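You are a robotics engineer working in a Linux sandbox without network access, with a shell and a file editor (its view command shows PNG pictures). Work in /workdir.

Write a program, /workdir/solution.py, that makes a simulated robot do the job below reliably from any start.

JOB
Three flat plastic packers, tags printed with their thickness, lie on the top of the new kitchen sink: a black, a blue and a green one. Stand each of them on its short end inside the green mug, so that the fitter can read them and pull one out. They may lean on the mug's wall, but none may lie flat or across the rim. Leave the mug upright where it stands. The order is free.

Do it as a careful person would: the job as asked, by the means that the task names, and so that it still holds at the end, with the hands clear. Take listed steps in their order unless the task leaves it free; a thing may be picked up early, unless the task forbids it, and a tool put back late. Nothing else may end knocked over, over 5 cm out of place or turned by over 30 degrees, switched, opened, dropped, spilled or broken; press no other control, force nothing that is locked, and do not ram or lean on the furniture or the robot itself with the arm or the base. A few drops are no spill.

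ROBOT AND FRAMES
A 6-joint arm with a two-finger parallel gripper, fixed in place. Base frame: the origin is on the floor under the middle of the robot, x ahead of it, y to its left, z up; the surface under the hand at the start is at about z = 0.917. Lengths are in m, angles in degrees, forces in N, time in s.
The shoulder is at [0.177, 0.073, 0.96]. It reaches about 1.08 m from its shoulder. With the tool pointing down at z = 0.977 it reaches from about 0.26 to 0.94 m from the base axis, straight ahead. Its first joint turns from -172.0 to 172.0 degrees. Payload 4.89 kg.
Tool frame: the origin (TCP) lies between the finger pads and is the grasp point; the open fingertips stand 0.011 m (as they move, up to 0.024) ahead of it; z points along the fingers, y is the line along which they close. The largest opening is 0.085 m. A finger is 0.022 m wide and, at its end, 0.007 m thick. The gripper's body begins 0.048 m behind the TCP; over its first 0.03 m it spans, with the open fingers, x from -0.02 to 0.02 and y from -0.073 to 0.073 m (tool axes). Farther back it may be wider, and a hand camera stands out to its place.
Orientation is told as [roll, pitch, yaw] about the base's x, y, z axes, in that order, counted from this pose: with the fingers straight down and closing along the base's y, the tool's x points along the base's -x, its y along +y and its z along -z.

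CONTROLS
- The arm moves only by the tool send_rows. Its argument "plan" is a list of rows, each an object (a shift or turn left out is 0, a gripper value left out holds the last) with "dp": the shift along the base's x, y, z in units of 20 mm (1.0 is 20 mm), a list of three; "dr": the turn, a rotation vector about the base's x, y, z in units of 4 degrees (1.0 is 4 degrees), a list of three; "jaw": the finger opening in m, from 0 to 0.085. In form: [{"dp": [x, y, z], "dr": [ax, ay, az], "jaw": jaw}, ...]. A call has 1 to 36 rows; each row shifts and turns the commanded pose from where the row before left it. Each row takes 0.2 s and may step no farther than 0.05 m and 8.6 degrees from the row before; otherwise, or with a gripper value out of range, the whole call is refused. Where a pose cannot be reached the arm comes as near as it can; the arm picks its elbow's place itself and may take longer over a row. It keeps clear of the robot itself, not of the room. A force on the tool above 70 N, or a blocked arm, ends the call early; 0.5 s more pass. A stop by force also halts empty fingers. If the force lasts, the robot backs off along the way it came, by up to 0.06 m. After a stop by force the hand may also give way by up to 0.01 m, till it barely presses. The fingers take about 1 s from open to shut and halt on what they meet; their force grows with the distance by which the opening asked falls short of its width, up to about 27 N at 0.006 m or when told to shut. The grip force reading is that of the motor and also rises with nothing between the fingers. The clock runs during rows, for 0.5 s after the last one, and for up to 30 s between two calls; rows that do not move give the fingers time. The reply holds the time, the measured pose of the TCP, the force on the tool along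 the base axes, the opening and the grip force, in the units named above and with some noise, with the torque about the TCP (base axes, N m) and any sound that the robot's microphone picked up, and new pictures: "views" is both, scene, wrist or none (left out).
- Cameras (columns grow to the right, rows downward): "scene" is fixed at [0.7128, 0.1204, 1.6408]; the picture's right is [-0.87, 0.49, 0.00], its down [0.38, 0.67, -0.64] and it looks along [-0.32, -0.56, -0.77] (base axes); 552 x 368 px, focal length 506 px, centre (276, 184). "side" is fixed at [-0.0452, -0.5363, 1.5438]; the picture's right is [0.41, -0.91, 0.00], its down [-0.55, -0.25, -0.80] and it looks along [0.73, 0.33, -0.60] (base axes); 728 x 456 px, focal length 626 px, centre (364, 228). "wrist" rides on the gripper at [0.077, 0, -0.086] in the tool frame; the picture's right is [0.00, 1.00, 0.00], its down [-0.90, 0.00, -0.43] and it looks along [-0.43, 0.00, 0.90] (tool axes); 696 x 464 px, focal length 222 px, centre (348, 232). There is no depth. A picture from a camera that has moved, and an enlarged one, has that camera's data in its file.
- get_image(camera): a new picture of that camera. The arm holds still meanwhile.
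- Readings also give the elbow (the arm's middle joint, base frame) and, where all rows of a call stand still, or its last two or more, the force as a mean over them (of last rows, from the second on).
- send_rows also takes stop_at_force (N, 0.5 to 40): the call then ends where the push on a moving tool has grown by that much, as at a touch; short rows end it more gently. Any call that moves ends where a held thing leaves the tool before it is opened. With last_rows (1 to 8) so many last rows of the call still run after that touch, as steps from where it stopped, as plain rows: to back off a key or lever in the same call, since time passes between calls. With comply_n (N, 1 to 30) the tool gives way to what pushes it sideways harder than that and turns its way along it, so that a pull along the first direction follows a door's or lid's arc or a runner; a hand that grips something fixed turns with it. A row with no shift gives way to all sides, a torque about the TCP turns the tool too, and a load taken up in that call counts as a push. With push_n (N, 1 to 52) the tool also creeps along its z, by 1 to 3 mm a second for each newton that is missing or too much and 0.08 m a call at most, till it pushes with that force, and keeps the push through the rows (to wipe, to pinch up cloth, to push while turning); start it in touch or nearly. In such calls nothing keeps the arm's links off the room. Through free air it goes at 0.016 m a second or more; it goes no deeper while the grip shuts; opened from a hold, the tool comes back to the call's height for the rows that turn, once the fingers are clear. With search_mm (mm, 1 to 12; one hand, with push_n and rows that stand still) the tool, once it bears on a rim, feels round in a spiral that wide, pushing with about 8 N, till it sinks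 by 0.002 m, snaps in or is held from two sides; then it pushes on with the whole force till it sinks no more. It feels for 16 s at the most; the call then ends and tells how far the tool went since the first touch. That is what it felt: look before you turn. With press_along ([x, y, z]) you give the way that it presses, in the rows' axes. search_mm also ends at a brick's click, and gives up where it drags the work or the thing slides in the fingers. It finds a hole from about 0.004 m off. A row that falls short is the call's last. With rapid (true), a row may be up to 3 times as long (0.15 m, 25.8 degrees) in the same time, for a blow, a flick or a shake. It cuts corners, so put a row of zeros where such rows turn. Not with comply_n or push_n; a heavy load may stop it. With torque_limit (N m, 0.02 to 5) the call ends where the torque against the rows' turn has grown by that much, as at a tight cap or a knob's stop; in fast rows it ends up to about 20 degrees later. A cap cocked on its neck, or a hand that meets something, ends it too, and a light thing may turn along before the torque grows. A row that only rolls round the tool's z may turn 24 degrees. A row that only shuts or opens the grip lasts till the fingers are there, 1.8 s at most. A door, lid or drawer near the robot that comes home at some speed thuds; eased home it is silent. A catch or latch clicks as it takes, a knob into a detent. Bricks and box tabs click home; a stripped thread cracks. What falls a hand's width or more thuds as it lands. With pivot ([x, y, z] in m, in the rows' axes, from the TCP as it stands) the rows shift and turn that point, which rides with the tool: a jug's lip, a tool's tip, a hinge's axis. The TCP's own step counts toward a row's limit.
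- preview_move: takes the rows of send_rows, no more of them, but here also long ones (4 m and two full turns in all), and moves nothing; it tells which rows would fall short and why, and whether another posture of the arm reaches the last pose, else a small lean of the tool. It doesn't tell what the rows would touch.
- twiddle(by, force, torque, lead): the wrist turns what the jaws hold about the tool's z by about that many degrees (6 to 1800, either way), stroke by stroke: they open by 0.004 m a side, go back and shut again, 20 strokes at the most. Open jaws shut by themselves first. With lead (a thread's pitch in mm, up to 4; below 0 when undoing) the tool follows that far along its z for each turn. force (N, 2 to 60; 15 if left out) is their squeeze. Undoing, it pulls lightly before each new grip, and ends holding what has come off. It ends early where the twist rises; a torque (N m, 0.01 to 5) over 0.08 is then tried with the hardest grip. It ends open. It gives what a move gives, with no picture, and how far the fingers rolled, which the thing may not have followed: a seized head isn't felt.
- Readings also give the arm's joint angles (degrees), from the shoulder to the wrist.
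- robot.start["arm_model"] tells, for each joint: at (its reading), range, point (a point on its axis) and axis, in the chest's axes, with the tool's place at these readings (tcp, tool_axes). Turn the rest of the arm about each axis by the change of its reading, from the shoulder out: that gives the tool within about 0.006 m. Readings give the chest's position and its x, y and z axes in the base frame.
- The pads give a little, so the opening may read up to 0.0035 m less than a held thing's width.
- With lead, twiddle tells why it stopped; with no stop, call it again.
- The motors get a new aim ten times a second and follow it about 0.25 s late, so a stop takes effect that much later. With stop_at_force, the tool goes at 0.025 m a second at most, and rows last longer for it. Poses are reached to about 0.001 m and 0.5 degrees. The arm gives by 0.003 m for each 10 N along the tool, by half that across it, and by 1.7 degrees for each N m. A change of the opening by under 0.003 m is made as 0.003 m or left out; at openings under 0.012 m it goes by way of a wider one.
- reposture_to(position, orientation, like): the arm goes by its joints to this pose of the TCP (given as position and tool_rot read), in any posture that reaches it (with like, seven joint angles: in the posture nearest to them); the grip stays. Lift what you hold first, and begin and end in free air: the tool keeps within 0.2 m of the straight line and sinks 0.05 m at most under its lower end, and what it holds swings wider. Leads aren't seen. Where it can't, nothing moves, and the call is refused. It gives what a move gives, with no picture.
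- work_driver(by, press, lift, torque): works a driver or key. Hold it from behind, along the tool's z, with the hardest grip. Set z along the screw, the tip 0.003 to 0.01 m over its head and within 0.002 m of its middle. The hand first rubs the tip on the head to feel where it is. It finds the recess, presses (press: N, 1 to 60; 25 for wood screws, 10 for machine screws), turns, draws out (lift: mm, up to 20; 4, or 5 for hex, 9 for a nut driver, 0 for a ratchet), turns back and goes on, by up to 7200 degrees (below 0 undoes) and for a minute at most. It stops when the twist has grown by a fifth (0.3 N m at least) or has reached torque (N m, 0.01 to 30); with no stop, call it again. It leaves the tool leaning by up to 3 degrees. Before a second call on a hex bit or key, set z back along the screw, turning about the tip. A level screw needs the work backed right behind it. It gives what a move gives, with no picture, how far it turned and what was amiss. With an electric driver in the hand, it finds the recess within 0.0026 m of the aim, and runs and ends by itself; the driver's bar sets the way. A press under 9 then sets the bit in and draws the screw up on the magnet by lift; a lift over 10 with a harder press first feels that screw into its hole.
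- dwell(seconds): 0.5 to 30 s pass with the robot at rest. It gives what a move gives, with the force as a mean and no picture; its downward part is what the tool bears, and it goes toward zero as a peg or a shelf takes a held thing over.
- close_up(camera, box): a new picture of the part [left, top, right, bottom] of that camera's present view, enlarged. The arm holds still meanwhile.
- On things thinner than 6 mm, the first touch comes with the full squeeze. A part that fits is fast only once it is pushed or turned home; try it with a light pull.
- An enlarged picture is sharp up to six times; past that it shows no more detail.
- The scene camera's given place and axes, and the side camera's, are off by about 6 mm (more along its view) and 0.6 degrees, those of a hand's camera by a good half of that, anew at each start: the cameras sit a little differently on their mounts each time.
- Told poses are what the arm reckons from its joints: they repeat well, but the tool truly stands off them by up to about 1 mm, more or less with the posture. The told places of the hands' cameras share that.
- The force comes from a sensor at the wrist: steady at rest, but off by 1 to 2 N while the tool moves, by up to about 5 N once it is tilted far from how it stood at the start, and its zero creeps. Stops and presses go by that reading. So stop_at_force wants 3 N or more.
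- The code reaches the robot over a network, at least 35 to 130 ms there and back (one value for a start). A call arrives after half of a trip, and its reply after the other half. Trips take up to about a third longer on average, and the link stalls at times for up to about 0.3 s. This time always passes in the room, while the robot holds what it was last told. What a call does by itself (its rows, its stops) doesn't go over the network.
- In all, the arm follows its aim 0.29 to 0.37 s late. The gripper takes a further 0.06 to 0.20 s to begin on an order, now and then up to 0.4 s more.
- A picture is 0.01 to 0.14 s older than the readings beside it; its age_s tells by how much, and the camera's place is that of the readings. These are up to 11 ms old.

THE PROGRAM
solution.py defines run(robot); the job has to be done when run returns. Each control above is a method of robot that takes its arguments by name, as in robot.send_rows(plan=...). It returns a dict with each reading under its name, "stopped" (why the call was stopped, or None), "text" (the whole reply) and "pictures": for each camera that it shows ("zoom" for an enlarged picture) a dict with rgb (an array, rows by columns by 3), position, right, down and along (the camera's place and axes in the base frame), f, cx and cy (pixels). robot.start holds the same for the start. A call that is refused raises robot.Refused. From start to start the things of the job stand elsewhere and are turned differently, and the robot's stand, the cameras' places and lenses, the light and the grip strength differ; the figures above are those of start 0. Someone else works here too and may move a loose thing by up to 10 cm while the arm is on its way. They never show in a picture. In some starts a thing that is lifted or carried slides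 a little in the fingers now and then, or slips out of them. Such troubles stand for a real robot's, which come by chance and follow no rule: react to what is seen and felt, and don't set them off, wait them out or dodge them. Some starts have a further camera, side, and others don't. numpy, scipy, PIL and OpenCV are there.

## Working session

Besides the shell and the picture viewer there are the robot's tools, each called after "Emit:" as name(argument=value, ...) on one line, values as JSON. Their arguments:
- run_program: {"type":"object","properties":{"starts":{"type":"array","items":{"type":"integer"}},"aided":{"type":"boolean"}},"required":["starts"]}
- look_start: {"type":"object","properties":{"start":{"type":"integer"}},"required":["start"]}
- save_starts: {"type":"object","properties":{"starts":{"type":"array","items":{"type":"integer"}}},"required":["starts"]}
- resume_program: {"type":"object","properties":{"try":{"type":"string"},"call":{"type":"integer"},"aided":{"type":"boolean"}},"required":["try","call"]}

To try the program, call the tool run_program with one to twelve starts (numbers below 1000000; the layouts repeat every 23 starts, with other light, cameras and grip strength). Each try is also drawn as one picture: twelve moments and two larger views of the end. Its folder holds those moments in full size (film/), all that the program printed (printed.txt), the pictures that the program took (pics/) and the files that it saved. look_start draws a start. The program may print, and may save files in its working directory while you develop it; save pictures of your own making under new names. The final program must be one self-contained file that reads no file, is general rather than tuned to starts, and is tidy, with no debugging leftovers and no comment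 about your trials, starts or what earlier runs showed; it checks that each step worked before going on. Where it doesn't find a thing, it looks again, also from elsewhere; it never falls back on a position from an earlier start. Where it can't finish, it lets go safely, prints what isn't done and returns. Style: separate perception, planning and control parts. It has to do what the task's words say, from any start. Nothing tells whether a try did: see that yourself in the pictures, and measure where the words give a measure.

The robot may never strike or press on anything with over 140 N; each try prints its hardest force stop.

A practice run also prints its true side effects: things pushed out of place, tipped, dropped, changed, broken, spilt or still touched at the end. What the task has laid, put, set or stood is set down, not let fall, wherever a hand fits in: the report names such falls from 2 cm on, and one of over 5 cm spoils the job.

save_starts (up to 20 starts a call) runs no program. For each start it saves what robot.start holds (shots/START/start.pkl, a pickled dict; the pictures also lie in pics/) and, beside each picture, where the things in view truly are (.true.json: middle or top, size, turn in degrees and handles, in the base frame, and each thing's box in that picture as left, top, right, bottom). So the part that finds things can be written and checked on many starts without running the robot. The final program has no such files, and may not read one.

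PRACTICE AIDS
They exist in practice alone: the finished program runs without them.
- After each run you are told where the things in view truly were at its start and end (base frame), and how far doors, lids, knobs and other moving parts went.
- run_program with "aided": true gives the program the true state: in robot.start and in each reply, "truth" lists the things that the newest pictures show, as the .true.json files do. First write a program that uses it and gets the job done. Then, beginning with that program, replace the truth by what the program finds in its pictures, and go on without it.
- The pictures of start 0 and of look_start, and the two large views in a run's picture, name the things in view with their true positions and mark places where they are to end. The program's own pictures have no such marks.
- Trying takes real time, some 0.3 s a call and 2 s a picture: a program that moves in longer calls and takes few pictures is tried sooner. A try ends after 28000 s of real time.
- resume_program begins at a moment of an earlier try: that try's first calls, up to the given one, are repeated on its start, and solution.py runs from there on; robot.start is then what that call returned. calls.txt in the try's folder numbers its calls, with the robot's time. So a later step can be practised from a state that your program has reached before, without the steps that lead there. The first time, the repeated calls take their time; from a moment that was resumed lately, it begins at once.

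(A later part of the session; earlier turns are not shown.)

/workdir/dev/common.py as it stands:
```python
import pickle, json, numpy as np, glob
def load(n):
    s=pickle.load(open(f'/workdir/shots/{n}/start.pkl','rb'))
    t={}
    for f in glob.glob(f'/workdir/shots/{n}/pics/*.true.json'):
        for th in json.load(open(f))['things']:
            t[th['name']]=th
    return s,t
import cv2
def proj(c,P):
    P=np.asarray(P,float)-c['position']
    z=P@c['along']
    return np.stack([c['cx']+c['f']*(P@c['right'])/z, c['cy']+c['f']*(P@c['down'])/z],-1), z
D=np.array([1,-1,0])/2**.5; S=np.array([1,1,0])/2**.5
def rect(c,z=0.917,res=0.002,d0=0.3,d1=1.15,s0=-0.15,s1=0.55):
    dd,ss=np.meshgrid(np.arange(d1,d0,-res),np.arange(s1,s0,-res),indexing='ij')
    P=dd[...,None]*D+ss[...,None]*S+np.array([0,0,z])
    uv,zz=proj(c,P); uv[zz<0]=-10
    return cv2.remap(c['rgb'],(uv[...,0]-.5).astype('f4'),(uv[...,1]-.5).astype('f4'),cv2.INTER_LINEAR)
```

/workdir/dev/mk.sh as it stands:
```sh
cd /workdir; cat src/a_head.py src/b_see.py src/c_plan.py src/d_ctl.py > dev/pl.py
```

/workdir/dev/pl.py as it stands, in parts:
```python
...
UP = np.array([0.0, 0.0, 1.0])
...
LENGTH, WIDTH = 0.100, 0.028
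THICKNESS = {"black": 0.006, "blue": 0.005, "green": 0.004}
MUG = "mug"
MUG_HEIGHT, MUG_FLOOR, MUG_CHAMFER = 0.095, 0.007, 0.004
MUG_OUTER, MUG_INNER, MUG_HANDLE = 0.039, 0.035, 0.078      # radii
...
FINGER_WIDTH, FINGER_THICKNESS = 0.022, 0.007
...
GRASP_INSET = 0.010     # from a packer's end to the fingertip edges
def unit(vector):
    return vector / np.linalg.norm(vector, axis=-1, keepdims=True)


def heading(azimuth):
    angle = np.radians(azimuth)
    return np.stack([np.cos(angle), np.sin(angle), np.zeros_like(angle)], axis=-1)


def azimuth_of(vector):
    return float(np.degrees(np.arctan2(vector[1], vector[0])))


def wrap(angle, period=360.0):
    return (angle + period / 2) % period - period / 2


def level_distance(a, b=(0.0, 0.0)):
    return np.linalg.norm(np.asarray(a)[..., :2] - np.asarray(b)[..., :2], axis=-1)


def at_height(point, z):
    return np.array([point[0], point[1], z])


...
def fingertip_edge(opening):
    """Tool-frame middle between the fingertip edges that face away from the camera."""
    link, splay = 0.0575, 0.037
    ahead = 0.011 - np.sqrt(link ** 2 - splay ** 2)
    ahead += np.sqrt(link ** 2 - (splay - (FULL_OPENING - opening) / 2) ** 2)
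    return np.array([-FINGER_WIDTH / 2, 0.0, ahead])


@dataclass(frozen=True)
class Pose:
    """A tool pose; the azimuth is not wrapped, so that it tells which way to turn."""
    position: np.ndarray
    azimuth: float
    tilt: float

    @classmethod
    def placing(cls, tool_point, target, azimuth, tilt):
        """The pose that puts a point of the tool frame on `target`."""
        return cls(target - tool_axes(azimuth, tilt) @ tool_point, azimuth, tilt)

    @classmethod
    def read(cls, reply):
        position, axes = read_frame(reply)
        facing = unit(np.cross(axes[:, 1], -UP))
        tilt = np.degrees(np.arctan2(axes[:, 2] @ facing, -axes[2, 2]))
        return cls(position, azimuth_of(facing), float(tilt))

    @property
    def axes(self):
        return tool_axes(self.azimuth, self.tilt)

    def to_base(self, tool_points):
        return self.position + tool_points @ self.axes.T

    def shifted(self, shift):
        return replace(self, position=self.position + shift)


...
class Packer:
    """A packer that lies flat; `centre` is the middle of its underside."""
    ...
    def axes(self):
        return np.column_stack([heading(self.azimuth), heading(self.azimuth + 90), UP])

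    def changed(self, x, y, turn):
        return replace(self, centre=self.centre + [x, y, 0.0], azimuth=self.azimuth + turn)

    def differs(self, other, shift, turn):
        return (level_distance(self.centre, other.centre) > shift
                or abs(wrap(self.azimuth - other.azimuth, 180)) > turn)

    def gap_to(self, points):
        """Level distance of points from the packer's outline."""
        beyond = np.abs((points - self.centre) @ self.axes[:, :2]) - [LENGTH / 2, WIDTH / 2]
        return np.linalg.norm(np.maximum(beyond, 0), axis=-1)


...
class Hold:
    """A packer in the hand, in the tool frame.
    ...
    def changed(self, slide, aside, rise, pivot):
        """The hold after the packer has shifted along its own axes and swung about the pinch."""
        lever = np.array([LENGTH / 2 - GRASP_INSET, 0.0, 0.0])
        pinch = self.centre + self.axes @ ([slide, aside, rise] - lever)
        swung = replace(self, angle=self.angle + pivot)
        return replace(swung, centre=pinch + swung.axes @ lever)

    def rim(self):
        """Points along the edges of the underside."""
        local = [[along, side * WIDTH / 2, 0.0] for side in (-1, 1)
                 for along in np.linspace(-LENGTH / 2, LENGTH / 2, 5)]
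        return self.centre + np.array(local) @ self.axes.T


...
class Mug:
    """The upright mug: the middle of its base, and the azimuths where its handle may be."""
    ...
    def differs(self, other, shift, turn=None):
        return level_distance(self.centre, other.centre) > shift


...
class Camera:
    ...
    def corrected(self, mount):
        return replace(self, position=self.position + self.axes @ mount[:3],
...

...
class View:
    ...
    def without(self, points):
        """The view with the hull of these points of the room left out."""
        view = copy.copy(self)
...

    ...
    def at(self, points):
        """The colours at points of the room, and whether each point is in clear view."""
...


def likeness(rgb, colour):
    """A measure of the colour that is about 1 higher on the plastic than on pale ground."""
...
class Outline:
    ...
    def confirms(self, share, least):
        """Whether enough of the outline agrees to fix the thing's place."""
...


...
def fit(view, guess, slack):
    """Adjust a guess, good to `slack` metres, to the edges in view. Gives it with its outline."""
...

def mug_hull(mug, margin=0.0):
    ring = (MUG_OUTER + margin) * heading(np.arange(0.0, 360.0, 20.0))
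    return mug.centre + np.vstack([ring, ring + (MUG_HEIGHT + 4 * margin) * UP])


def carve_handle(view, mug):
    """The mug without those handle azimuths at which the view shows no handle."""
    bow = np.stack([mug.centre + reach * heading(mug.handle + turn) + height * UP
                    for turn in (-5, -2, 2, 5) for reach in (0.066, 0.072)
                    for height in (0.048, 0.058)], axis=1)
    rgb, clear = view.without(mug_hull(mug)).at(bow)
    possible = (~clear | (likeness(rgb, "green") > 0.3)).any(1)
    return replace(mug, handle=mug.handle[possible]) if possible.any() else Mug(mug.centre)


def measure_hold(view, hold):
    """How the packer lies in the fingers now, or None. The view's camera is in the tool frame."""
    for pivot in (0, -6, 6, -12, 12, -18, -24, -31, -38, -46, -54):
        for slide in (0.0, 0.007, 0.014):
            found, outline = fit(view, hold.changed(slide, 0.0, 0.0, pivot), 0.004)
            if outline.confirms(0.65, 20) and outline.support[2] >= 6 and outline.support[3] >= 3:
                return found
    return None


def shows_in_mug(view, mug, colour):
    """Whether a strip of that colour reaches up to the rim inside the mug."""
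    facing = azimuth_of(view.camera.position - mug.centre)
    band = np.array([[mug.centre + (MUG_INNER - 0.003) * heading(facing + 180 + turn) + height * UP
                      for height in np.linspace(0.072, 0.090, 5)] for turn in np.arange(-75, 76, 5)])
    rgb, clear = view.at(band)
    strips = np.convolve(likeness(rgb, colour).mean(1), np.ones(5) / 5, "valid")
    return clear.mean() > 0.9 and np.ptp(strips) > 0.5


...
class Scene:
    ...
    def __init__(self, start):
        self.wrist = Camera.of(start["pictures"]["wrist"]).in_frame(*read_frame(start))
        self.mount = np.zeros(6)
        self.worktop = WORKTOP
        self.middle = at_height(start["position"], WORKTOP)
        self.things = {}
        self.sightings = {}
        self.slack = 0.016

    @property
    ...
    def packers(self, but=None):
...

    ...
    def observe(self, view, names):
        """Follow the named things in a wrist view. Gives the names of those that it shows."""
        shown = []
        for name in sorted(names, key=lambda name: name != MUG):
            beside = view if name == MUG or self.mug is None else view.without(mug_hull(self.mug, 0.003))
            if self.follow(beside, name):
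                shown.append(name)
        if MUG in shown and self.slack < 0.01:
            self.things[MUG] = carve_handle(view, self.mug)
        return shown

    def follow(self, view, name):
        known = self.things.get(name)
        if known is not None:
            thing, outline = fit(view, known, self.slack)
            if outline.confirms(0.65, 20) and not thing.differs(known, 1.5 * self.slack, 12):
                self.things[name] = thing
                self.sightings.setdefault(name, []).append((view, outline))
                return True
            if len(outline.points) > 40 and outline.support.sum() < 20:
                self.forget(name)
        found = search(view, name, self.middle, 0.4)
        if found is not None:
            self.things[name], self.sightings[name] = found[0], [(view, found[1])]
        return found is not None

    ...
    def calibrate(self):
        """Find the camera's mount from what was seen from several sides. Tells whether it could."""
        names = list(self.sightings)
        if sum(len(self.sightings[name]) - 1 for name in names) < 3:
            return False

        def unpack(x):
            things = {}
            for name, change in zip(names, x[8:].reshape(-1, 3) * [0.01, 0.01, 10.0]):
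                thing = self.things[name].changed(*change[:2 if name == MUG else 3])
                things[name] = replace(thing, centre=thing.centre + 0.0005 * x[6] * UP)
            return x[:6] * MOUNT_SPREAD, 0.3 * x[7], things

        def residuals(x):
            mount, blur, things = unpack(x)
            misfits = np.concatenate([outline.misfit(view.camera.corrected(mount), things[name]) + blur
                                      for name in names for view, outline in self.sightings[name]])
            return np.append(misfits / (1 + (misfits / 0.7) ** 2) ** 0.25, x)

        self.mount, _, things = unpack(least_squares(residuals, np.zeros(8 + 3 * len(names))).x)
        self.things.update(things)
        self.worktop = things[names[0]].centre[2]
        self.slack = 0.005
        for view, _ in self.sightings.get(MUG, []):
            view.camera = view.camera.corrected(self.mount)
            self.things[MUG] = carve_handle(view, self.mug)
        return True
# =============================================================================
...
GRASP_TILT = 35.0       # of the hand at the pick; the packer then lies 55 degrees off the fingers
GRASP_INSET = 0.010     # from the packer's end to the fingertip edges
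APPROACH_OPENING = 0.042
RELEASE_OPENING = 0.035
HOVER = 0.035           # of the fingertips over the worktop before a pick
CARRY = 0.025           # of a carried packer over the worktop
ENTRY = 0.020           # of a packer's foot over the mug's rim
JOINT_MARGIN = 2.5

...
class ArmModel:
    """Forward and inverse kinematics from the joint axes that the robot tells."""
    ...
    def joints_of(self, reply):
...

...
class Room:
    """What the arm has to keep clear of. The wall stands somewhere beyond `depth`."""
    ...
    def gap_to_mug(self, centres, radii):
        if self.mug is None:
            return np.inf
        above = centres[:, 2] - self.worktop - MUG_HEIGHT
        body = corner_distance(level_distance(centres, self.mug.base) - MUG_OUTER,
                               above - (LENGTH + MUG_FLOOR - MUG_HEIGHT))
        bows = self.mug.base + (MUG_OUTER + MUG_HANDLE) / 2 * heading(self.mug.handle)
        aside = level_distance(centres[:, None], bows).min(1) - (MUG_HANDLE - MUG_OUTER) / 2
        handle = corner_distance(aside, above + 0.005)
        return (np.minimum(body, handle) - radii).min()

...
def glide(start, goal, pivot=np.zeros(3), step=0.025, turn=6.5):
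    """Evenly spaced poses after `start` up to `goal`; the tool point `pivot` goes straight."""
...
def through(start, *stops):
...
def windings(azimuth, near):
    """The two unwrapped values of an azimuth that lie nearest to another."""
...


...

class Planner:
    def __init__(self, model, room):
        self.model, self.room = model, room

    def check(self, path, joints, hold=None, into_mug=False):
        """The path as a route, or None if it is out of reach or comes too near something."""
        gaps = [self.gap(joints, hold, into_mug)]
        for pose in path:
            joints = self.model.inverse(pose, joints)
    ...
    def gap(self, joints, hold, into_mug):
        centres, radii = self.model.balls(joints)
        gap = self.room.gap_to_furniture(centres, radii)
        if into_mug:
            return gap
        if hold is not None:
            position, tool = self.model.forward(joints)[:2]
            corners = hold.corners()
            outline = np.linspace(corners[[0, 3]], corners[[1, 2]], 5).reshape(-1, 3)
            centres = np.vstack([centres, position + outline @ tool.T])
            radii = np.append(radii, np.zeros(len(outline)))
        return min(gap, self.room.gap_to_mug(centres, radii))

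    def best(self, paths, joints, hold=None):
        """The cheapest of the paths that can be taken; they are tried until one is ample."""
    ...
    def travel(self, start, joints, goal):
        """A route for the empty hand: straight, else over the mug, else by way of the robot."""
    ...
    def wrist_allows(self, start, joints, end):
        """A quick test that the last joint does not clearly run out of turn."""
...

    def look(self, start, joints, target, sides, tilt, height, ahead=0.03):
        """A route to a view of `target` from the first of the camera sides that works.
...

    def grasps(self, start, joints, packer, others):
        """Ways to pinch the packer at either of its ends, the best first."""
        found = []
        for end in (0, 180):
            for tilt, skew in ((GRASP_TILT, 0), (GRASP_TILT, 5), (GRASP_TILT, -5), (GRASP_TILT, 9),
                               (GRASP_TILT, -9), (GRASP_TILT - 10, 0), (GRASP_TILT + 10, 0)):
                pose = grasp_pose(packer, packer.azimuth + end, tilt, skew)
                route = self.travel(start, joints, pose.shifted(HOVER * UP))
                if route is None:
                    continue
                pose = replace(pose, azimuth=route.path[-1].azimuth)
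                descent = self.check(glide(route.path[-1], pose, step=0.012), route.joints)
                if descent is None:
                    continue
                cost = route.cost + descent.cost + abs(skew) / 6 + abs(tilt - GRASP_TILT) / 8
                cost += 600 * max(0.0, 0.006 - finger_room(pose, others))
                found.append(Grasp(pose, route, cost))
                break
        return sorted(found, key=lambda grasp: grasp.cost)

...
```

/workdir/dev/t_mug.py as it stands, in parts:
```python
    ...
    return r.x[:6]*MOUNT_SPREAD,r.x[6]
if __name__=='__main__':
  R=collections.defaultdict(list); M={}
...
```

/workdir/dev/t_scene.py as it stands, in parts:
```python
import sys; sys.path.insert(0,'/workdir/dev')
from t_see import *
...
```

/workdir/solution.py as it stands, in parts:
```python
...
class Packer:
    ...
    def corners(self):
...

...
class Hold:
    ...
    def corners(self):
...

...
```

```bash
cd /workdir; python3 - <<'E'
s=open('src/b_see.py').read()
i=s.index('def carve_handle'); j=s.index('def measure_hold')
s=s[:i]+'''def carve_handle(view, mug):
    """The mug with only those handle azimuths that agree with the view."""
    bow = np.stack([mug.centre + reach * heading(mug.handle + turn) + height * UP
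                    for turn in (-5, -2, 2, 5) for reach in (0.066, 0.072)
                    for height in (0.048, 0.058)], axis=1)
    rgb, clear = view.without(mug_hull(mug, 0.002)).at(bow)
    green = clear & (likeness(rgb, "green") > 0.3)
    possible = (green | ~clear).any(1)
    shown = mug.handle[green.sum(1) >= 6]
    if len(shown):
        possible &= np.abs(wrap(mug.handle[:, None] - shown)).min(1) < 15
    return replace(mug, handle=mug.handle[possible]) if possible.any() else Mug(mug.centre)


'''+s[j:]
s=s.replace('''    strips = np.convolve(likeness(rgb, colour).mean(1), np.ones(5) / 5, "valid")
    return clear.mean() > 0.9 and np.ptp(strips) > 0.5
''','''    strips = ndimage.uniform_filter1d(rgb.mean(1), 5, axis=0)
    palest = strips[strips.min(1).argmax()]
    return clear.mean() > 0.9 and likeness(strips, colour).max() - likeness(palest, colour) > 0.5
''')
s=s.replace('''        if MUG in shown and self.slack < 0.01:
            self.things[MUG] = carve_handle(view, self.mug)
        return shown
''','''        if MUG in shown and self.calibrated:
            self.narrow_handle(view)
        return shown

    def narrow_handle(self, view):
        for packer in self.packers():
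            view = view.without(hull_of(packer, 0.006))
        self.things[MUG] = carve_handle(view, self.mug)
''')
s=s.replace('''            view.camera = view.camera.corrected(self.mount)
            self.things[MUG] = carve_handle(view, self.mug)
''','''            view.camera = view.camera.corrected(self.mount)
            self.narrow_handle(view)
''')
s=s.replace("        self.slack = 0.005\n","        self.calibrated = True\n").replace("        self.slack = 0.016\n","        self.calibrated = False\n")
s=s.replace('''            thing, outline = fit(view, known, self.slack)
            if outline.confirms(0.65, 20) and not thing.differs(known, 1.5 * self.slack, 12):''','''            slack = 0.005 if self.calibrated else 0.016
            thing, outline = fit(view, known, slack)
            if outline.confirms(0.65, 20) and not thing.differs(known, 1.5 * slack, 12):''')
i=s.index('def mug_hull'); j=s.index('def carve_handle')
s=s[:i]+'''def hull_of(thing, margin):
    """Points whose hull holds a packer, or the mug's body with whatever stands in it."""
    if isinstance(thing, Mug):
        ring = (MUG_OUTER + margin) * heading(np.arange(0.0, 360.0, 20.0))
        return thing.centre + np.vstack([ring, ring + (MUG_FLOOR + LENGTH) * UP])
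    signs = np.array([[x, y, z] for x in (-1, 1) for y in (-1, 1) for z in (0, 1)])
    half = [LENGTH / 2 + margin, WIDTH / 2 + margin, THICKNESS[thing.colour]]
    return thing.centre + (signs * half) @ thing.axes.T


'''+s[j:]
s=s.replace("mug_hull(","hull_of(")
open('src/b_see.py','w').write(s)

p=open('src/c_plan.py').read()
p=p.replace("GRASP_INSET = 0.010     # from the packer's end to the fingertip edges\n","")
p=p.replace("JOINT_MARGIN = 2.5","JOINT_MARGIN = 1.5").replace("APPROACH_OPENING = 0.042","APPROACH_OPENING = 0.038")
p=p.replace("RELEASE_OPENING = 0.035\n","RELEASE_OPENING = 0.035\nDRAG_OPENING = 0.012\n")
p=p.replace("self.mug.base","self.mug.centre")
p=p.replace('''            corners = hold.corners()
            outline = np.linspace(corners[[0, 3]], corners[[1, 2]], 5).reshape(-1, 3)
            centres = np.vstack([centres, position + outline @ tool.T])
            radii = np.append(radii, np.zeros(len(outline)))
''','''            centres = np.vstack([centres, position + hold.rim() @ tool.T])
            radii = np.append(radii, np.zeros(len(centres) - len(radii)))
''')
i=p.index('@dataclass\nclass Grasp:'); j=p.index('class Planner:')
p=p[:i]+'''@dataclass
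class Grasp:
    pose: Pose              # with the open fingertips on the worktop
    route: Route            # to the hover above it
    room: float             # beside the fingertips
    cost: float


@dataclass
class Drag:
    route: Route            # to the hover above the first pose
    poses: list             # with the fingertips on the packer's face


@dataclass
class Slot:
    """Where a packer's back stands in the mug, on the line from its axis to the far wall."""
    foot: float
    lean: float


SLOTS = [Slot(0.014, 9), Slot(0.001, 12), Slot(-0.011, 15)]


'''+p[j:]
i=p.index('    def grasps(self')
p=p[:i]+'''    def grasp(self, start, joints, packer, others, middle, ends):
        """The best way to pinch the packer with its free end toward one of `ends`, or None."""
        found = []
        for toward in ends:
            for tilt, skew in GRASP_VARIANTS:
                pose = grasp_pose(packer, toward, tilt, skew)
                route = self.travel(start, joints, pose.shifted(HOVER * UP))
                if route is None:
                    continue
                pose = replace(pose, azimuth=route.path[-1].azimuth)
                descent = self.check(glide(route.path[-1], pose, step=0.012), route.joints)
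                if descent is None:
                    continue
                room = finger_room(pose, others)
                cost = route.cost + descent.cost + abs(skew) / 5 + abs(tilt - GRASP_TILT) / 8
                cost += 600 * max(0.0, 0.006 - room) + 10 * level_distance(pose.position, middle)
                found.append(Grasp(pose, route, room, cost))
                break
        return min(found, key=lambda grasp: grasp.cost, default=None)

    def drag(self, start, joints, packer, others, middle):
        """A way to slide the packer under the fingertips to a more open place, or None."""
        goal = open_place(packer, others, self.room.mug, middle)
        tip = fingertip_edge(DRAG_OPENING) * [0, 0, 1] + THICKNESS[packer.colour] * UP
        inward = np.sign((middle - packer.centre) @ packer.axes[:, 0])
        for along in inward * np.array([0.0, 0.02, 0.035]):
            for side in sorted((0, 90, 180, 270), key=lambda side: abs(
                    wrap(packer.azimuth + side - start.azimuth))):
                first, last = (Pose.placing(tip, place.centre + along * place.axes[:, 0],
                                            place.azimuth + side, 0.0) for place in (packer, goal))
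                route = self.travel(start, joints, first.shifted(HOVER * UP))
                if route is not None:
                    poses = [first] + glide(first, last, step=0.005, turn=3.0)
                    if self.check(poses, route.joints) is not None:
                        return Drag(route, poses)
        return None

    def carry(self, start, joints, hold, middle, facing):
        """A route that keeps the packer low, hangs it foot down over `middle`, and leads on to the mug."""
        mug, top = self.room.mug, self.room.worktop
        away = unit(at_height(middle - mug.centre, 0))
        nearest = max(level_distance(middle, mug.centre), 0.14)

        def low(pose):
            return pose.shifted(max(0.0, top + CARRY - pose.to_base(hold.rim())[:, 2].min()) * UP)

        def paths(azimuth):
            for back in (0.0, 0.04, 0.08):
                spot = at_height(mug.centre + (nearest + back) * away, top + CARRY)
                over = Pose.placing(hold.centre, spot, start.azimuth, min(start.tilt, 0.0))
                turned = Pose.placing(hold.centre, spot, azimuth, over.tilt)
                hung = Pose.placing(hold.centre, spot, azimuth, -hold.angle)
                for rise in (0.0, 0.04, 0.09):
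                    path = [start]
                    for stop in (start, over, turned):
                        path += glide(path[-1], low(stop).shifted(rise * UP), hold.centre)
                    path += glide(path[-1], low(hung), hold.centre)
                    yield [low(pose) for pose in path[1:]]

        for side in (0, -20, 20, -40, 40):
            for azimuth in windings(facing + side, start.azimuth):
                if self.wrist_allows(start, joints, Pose(mug.centre, azimuth, 0.0)):
                    route = self.best(paths(azimuth), joints, hold)
                    if route is not None and self.bring(route.path[-1], route.joints, hold, facing):
                        return route
        return None

    def bring(self, start, joints, hold, facing):
        """A route for the hanging packer to a place just over the mug from where it can be lowered."""
        mug = self.room.mug
        for side in (0, -12, 12, -25, 25, -40, 40):
            azimuth = windings(facing + side, start.azimuth)[0]
            goal = entry_pose(hold, mug, azimuth)
            foot = at_height(start.to_base(hold.foot), goal.to_base(hold.foot)[2])
            risen = Pose.placing(hold.foot, foot, start.azimuth, goal.tilt)
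            route = self.best([through(start, risen, goal)], joints, hold)
            lowering = insertion(hold, mug, azimuth, SLOTS[0], np.linspace(0.1, 0.0, 5))
            if route is not None and self.check(lowering, route.joints, into_mug=True):
                return route
        return None


def grasp_pose(packer, toward, tilt, skew=0.0):
    """The open fingertips astride one end of a packer whose free end lies `toward`."""
    spot = packer.centre - (LENGTH / 2 - GRASP_INSET) * heading(toward)
    return Pose.placing(fingertip_edge(APPROACH_OPENING), spot, toward + skew, tilt)


def finger_room(pose, others):
    """Least distance between other packers and the spots where the fingertips come down."""
    edge = pose.to_base(fingertip_edge(APPROACH_OPENING))
    spots = np.array([edge + along * heading(pose.azimuth) + side * across * heading(pose.azimuth + 90)
                      for along in (-0.004, 0.008) for side in (-1, 1)
                      for across in (WIDTH / 2, APPROACH_OPENING / 2 + FINGER_THICKNESS)])
    return min((other.gap_to(spots).min() for other in others), default=1.0)


def open_place(packer, others, mug, middle):
    """A place near the packer's that is toward `middle`, clear of other things, and crosswise."""
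    def cost(place):
        points = hull_of(place, 0.0)
        points = np.linspace(points[[0, 2]], points[[4, 6]], 6).reshape(-1, 3)
        gap = min([other.gap_to(points).min() for other in others]
                  + [level_distance(points, mug.centre).min() - MUG_HANDLE])
        radial = abs(wrap(place.azimuth - azimuth_of(place.centre), 180))
        return (level_distance(points, middle).max() + 3 * max(0.0, 0.015 - gap)
                + 0.002 * max(0.0, 20 - radial) + 0.0003 * abs(place.azimuth - packer.azimuth))

    inward = azimuth_of(middle - packer.centre)
    return min((packer.changed(*reach * heading(inward + aside)[:2], turn)
                for reach in (0.025, 0.04, 0.06) for aside in (-60, -30, 0, 30, 60)
                for turn in (-25, 0, 25)), key=cost)


def entry_pose(hold, mug, azimuth):
    """The packer hanging plumb over the mug's axis."""
    return Pose.placing(hold.foot, mug.centre + (MUG_HEIGHT + ENTRY) * UP, azimuth, -hold.angle)


def insertion(hold, mug, azimuth, slot, heights):
    """Poses with the packer's foot at the given heights over the mug's floor, on its way to a slot."""
    depth = MUG_HEIGHT - MUG_FLOOR
    poses = []
    for height in heights:
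        beyond = slot.foot + np.clip(height, 0, depth) * np.tan(np.radians(slot.lean))
        lean = slot.lean * np.clip((depth + ENTRY - height) / 0.05, 0, 1)
        spot = mug.centre + (MUG_FLOOR + height) * UP - beyond * heading(azimuth)
        poses.append(Pose.placing(hold.foot, spot, azimuth, lean - hold.angle))
    return poses
'''
p=p.replace("APPROACH_OPENING = 0.038","GRASP_VARIANTS = ([(GRASP_TILT, skew) for skew in (0, 4, -4, 7, -7)]      # tilt and skew\n                  + [(GRASP_TILT - 10, 0), (GRASP_TILT + 10, 0)])\nAPPROACH_OPENING = 0.038")
open('src/c_plan.py','w').write(p)
E
sh dev/mk.sh
cat > dev/t_plan.py <<'E'
import sys,time; sys.path.insert(0,'/workdir/dev')
from common import load
from pl import *
COL={'six':'black','five':'blue','four':'green'}
def truth(n):
    t={}
    for m in (n%23,n%23+23):
        try: t.update(load(m)[1])
        except Exception: pass
    P={COL[k.split()[0]]:Packer(COL[k.split()[0]],at_height(v['centre'],0.917),v['yaw']) for k,v in t.items() if 'packer' in k}
    return P,Mug(at_height(t['mug2']['top'],0.917))
if __name__=='__main__':
  for n in range(23):
    s,_=load(n); P,mug=truth(n); t0=time.time()
    model=ArmModel(s); room=Room(0.917,max(level_distance(mug.centre),max(level_distance(p.centre) for p in P.values()))+0.06,mug)
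    pl=Planner(model,room); pose=Pose.read(s); q=model.joints_of(s)
    mid=np.mean([p.centre for p in P.values()],0); out=[]
    s0=wrap(azimuth_of(mid-mug.centre)-azimuth_of(mid)-180)
    for side,ti,he,ah in ((s0,-20,0.19,-0.10),(75,10,0.13,0.03),(-75,10,0.13,0.03)):
        r=pl.look(pose,q,mid,[side],ti,he,ah)
        if r is None: out.append('LOOK?'); continue
        pose,q=r.path[-1],r.joints; out.append('L%d'%(len(r.path)))
    out.append('s0=%.0f dm=%.2f'%(s0,level_distance(mid,mug.centre)))
    for c in ('green','blue','black'):
        p=P.pop(c)
        g=pl.grasp(pose,q,p,list(P.values()),mid,[p.azimuth,p.azimuth+180])
        if not g:
            d=pl.drag(pose,q,p,list(P.values()),mid); out.append('NOGRASP drag=%s'%(d is not None)); continue
        out.append(c+':%.1f'%g.cost)
        out.append('n%d gap%.0f sk%.0f t%.0f'%(len(g.route.path),g.route.gap*1e3,wrap(g.pose.azimuth-p.azimuth,180),g.pose.tilt))
        h=Hold(c,np.zeros(3),90-g.pose.tilt); h=replace(h,centre=fingertip_edge(0.028)+h.axes[:,0]*0.04)
        facing=azimuth_of(mug.centre)+180
        r=pl.carry(g.route.path[-1],g.route.joints,h,mid,facing)
        if r is None: out.append('NOCARRY'); continue
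        out.append('C%d/%.0f'%(len(r.path),r.gap*1e3)); pose,q=r.path[-1],r.joints
        r=pl.bring(pose,q,h,facing); pose,q=r.path[-1],r.joints
        out.append('B%d/%.0f/%.0f |'%(len(r.path),r.gap*1e3,wrap(pose.azimuth-facing)))
    print(n,'%.1fs'%(time.time()-t0),' '.join(out))
E
python3 dev/t_plan.py;  python3 dev/t_scene.py | grep -o "^start[0-9]*\|handle.*\|\[[a-z]*\]" | tr '\n' ' '
```

```text
0 2.0s L7 L26 L33 s0=-1 dm=0.19 green:3.3 n19 gap54 sk7 t35 C44/36 B12/8/0 | blue:2.3 n31 gap18 sk0 t35 C17/33 B12/8/0 | black:2.6 n44 gap16 sk0 t35 C37/36 B12/8/0 |
1 3.5s L8 L25 L35 s0=24 dm=0.16 green:2.8 n19 gap54 sk4 t35 C45/30 B11/8/0 | blue:2.6 n51 gap54 sk0 t35 C45/30 B11/8/0 | NOGRASP drag=True
2 1.2s L13 L21 L27 s0=-4 dm=0.23 green:1.8 n13 gap54 sk0 t35 C38/39 B14/8/0 | blue:1.7 n34 gap18 sk0 t35 C32/39 B14/8/0 | black:2.5 n53 gap54 sk0 t35 C44/39 B14/8/0 |
3 2.0s L11 L28 L29 s0=-37 dm=0.26 green:1.8 n13 gap20 sk0 t35 C17/38 B15/8/0 | blue:2.1 n39 gap15 sk0 t35 C38/38 B15/8/0 | black:2.5 n30 gap16 sk0 t35 C18/38 B15/8/0 |
4 1.0s L7 L19 L24 s0=-2 dm=0.21 green:2.5 n20 gap54 sk4 t35 C45/42 B13/8/0 | blue:2.4 n34 gap18 sk0 t35 C35/42 B13/8/0 | black:1.6 n30 gap31 sk0 t35 C30/42 B13/8/0 |
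5 3.6s L18 L38 L40 s0=-47 dm=0.13 green:2.6 n20 gap54 sk4 t35 C44/16 B10/8/0 | blue:2.7 n30 gap2 sk0 t35 C41/16 B12/8/0 | black:2.6 n58 gap37 sk0 t35 NOCARRY
6 1.4s L13 L28 L33 s0=-16 dm=0.25 green:1.3 n18 gap54 sk0 t35 C21/36 B14/8/0 | blue:2.1 n41 gap15 sk0 t35 C36/36 B14/8/0 | black:2.7 n44 gap16 sk0 t35 C36/36 B14/8/0 |
7 1.7s L15 L37 L37 s0=-61 dm=0.16 green:1.7 n16 gap48 sk0 t35 C19/30 B11/8/0 | blue:2.0 n36 gap22 sk0 t35 C30/30 B11/8/0 | black:3.5 n50 gap16 sk0 t35 C41/21 B11/8/0 |
8 2.2s L15 L30 L35 s0=-16 dm=0.27 green:1.8 n10 gap54 sk0 t35 C34/36 B15/8/0 | blue:1.6 n38 gap20 sk0 t35 C25/36 B15/8/0 | black:3.6 n31 gap2 sk-4 t35 C41/36 B15/8/0 |
9 1.3s L16 L26 L35 s0=8 dm=0.20 green:1.4 n20 gap54 sk0 t35 C46/36 B12/8/0 | blue:1.9 n36 gap19 sk0 t35 C31/36 B12/8/0 | black:2.2 n45 gap13 sk0 t35 C39/36 B12/8/0 |
10 2.8s L10 L31 L37 s0=-21 dm=0.19 green:1.6 n15 gap54 sk0 t35 C18/32 B12/8/0 | blue:1.7 n38 gap21 sk0 t35 C28/36 B12/8/0 | black:5.3 n51 gap2 sk0 t45 NOCARRY
11 2.2s L14 L22 L27 s0=-17 dm=0.21 green:1.2 n13 gap31 sk0 t35 C18/42 B13/8/0 | blue:2.1 n36 gap13 sk0 t35 C38/42 B13/8/0 | black:1.7 n50 gap54 sk0 t35 NOCARRY
12 0.8s L16 L30 L39 s0=1 dm=0.20 green:1.2 n7 gap54 sk0 t35 C30/31 B13/8/0 | blue:2.2 n48 gap17 sk0 t35 C34/31 B13/8/0 | black:2.0 n44 gap19 sk0 t35 C31/31 B13/8/0 |
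13 1.9s L7 L20 L27 s0=-2 dm=0.20 green:1.6 n20 gap23 sk0 t35 C22/39 B12/8/0 | blue:2.3 n41 gap27 sk0 t35 C43/39 B12/8/0 | black:4.7 n37 gap2 sk4 t35 C33/39 B12/8/0 |
14 1.8s L17 L28 L33 s0=-15 dm=0.26 green:1.3 n9 gap54 sk0 t35 C22/36 B15/8/0 | blue:2.8 n34 gap14 sk0 t35 C18/30 B15/8/0 | black:2.5 n40 gap20 sk0 t35 C29/36 B15/8/0 |
15 0.6s L20 L28 L37 s0=13 dm=0.27 green:2.0 n18 gap14 sk0 t35 C19/34 B15/8/0 | blue:3.0 n21 gap2 sk0 t35 C29/36 B15/8/0 | black:2.2 n40 gap21 sk0 t35 C21/31 B15/8/0 |
16 2.0s L11 L31 L31 s0=-41 dm=0.21 green:2.8 n22 gap54 sk4 t35 NOCARRY blue:0.8 n10 gap54 sk0 t35 C33/36 B13/8/0 | black:2.2 n40 gap19 sk0 t35 C35/36 B13/8/0 |
17 1.2s L10 L28 L33 s0=-15 dm=0.24 green:1.3 n14 gap50 sk0 t35 C17/36 B14/8/0 | blue:1.6 n35 gap20 sk0 t35 C28/36 B14/8/0 | black:2.6 n48 gap12 sk0 t35 C41/36 B14/8/0 |
18 0.5s L12 L23 L31 s0=3 dm=0.26 green:1.3 n10 gap54 sk0 t35 C35/38 B15/8/0 | blue:1.6 n34 gap20 sk0 t35 C27/38 B15/8/0 | black:2.2 n38 gap19 sk0 t35 C28/38 B15/8/0 |
19 2.3s L7 L27 L37 s0=15 dm=0.17 green:1.3 n7 gap54 sk0 t35 C30/36 B11/8/0 | blue:2.7 n47 gap16 sk0 t35 C38/36 B11/8/0 | black:2.7 n58 gap37 sk0 t35 C45/36 B11/8/0 |
20 1.5s L10 L30 L33 s0=-28 dm=0.22 green:1.4 n17 gap54 sk0 t35 C20/36 B13/8/0 | blue:1.5 n37 gap20 sk0 t35 C31/36 B13/8/0 | black:3.7 n21 gap2 sk0 t35 C29/36 B13/8/0 |
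21 2.6s L9 L29 L33 s0=-21 dm=0.22 green:1.4 n7 gap54 sk0 t35 C26/36 B13/8/0 | blue:2.7 n57 gap37 sk0 t35 NOCARRY black:2.9 n42 gap20 sk0 t35 C31/36 B13/8/0 |
22 1.4s L10 L23 L33 s0=11 dm=0.24 green:1.8 n13 gap54 sk0 t35 C39/36 B14/8/0 | blue:1.6 n30 gap21 sk0 t35 C18/36 B14/8/0 | black:3.4 n32 gap2 sk0 t35 C43/36 B14/8/0 |
start0 handle [-7. 13.] 3 [ae] [au] [a] start10 handle [-174.  176.] 16 [ae] [au] [au] start11 handle [-29.  51.] 9 start12 handle [-16.   4.] 3 [e] [u] [a] start13 handle [-174.  176.] 16 [ae] [au] [a] start14 handle [-174.  176.] 16 [e] start2 handle [-25.  15.] 5 [e] [u] [a] start3 handle [-174.  176.] 26 [e] [au] [a] start4 handle [-14.   6.] 3 [e] [au] [a] start6 handle [-9. 11.] 3 start7 handle [-71. 159.] 13 [e] [au] [a] start8 handle [-79.  11.] 6 start9 handle [-5.  5.] 2 
```

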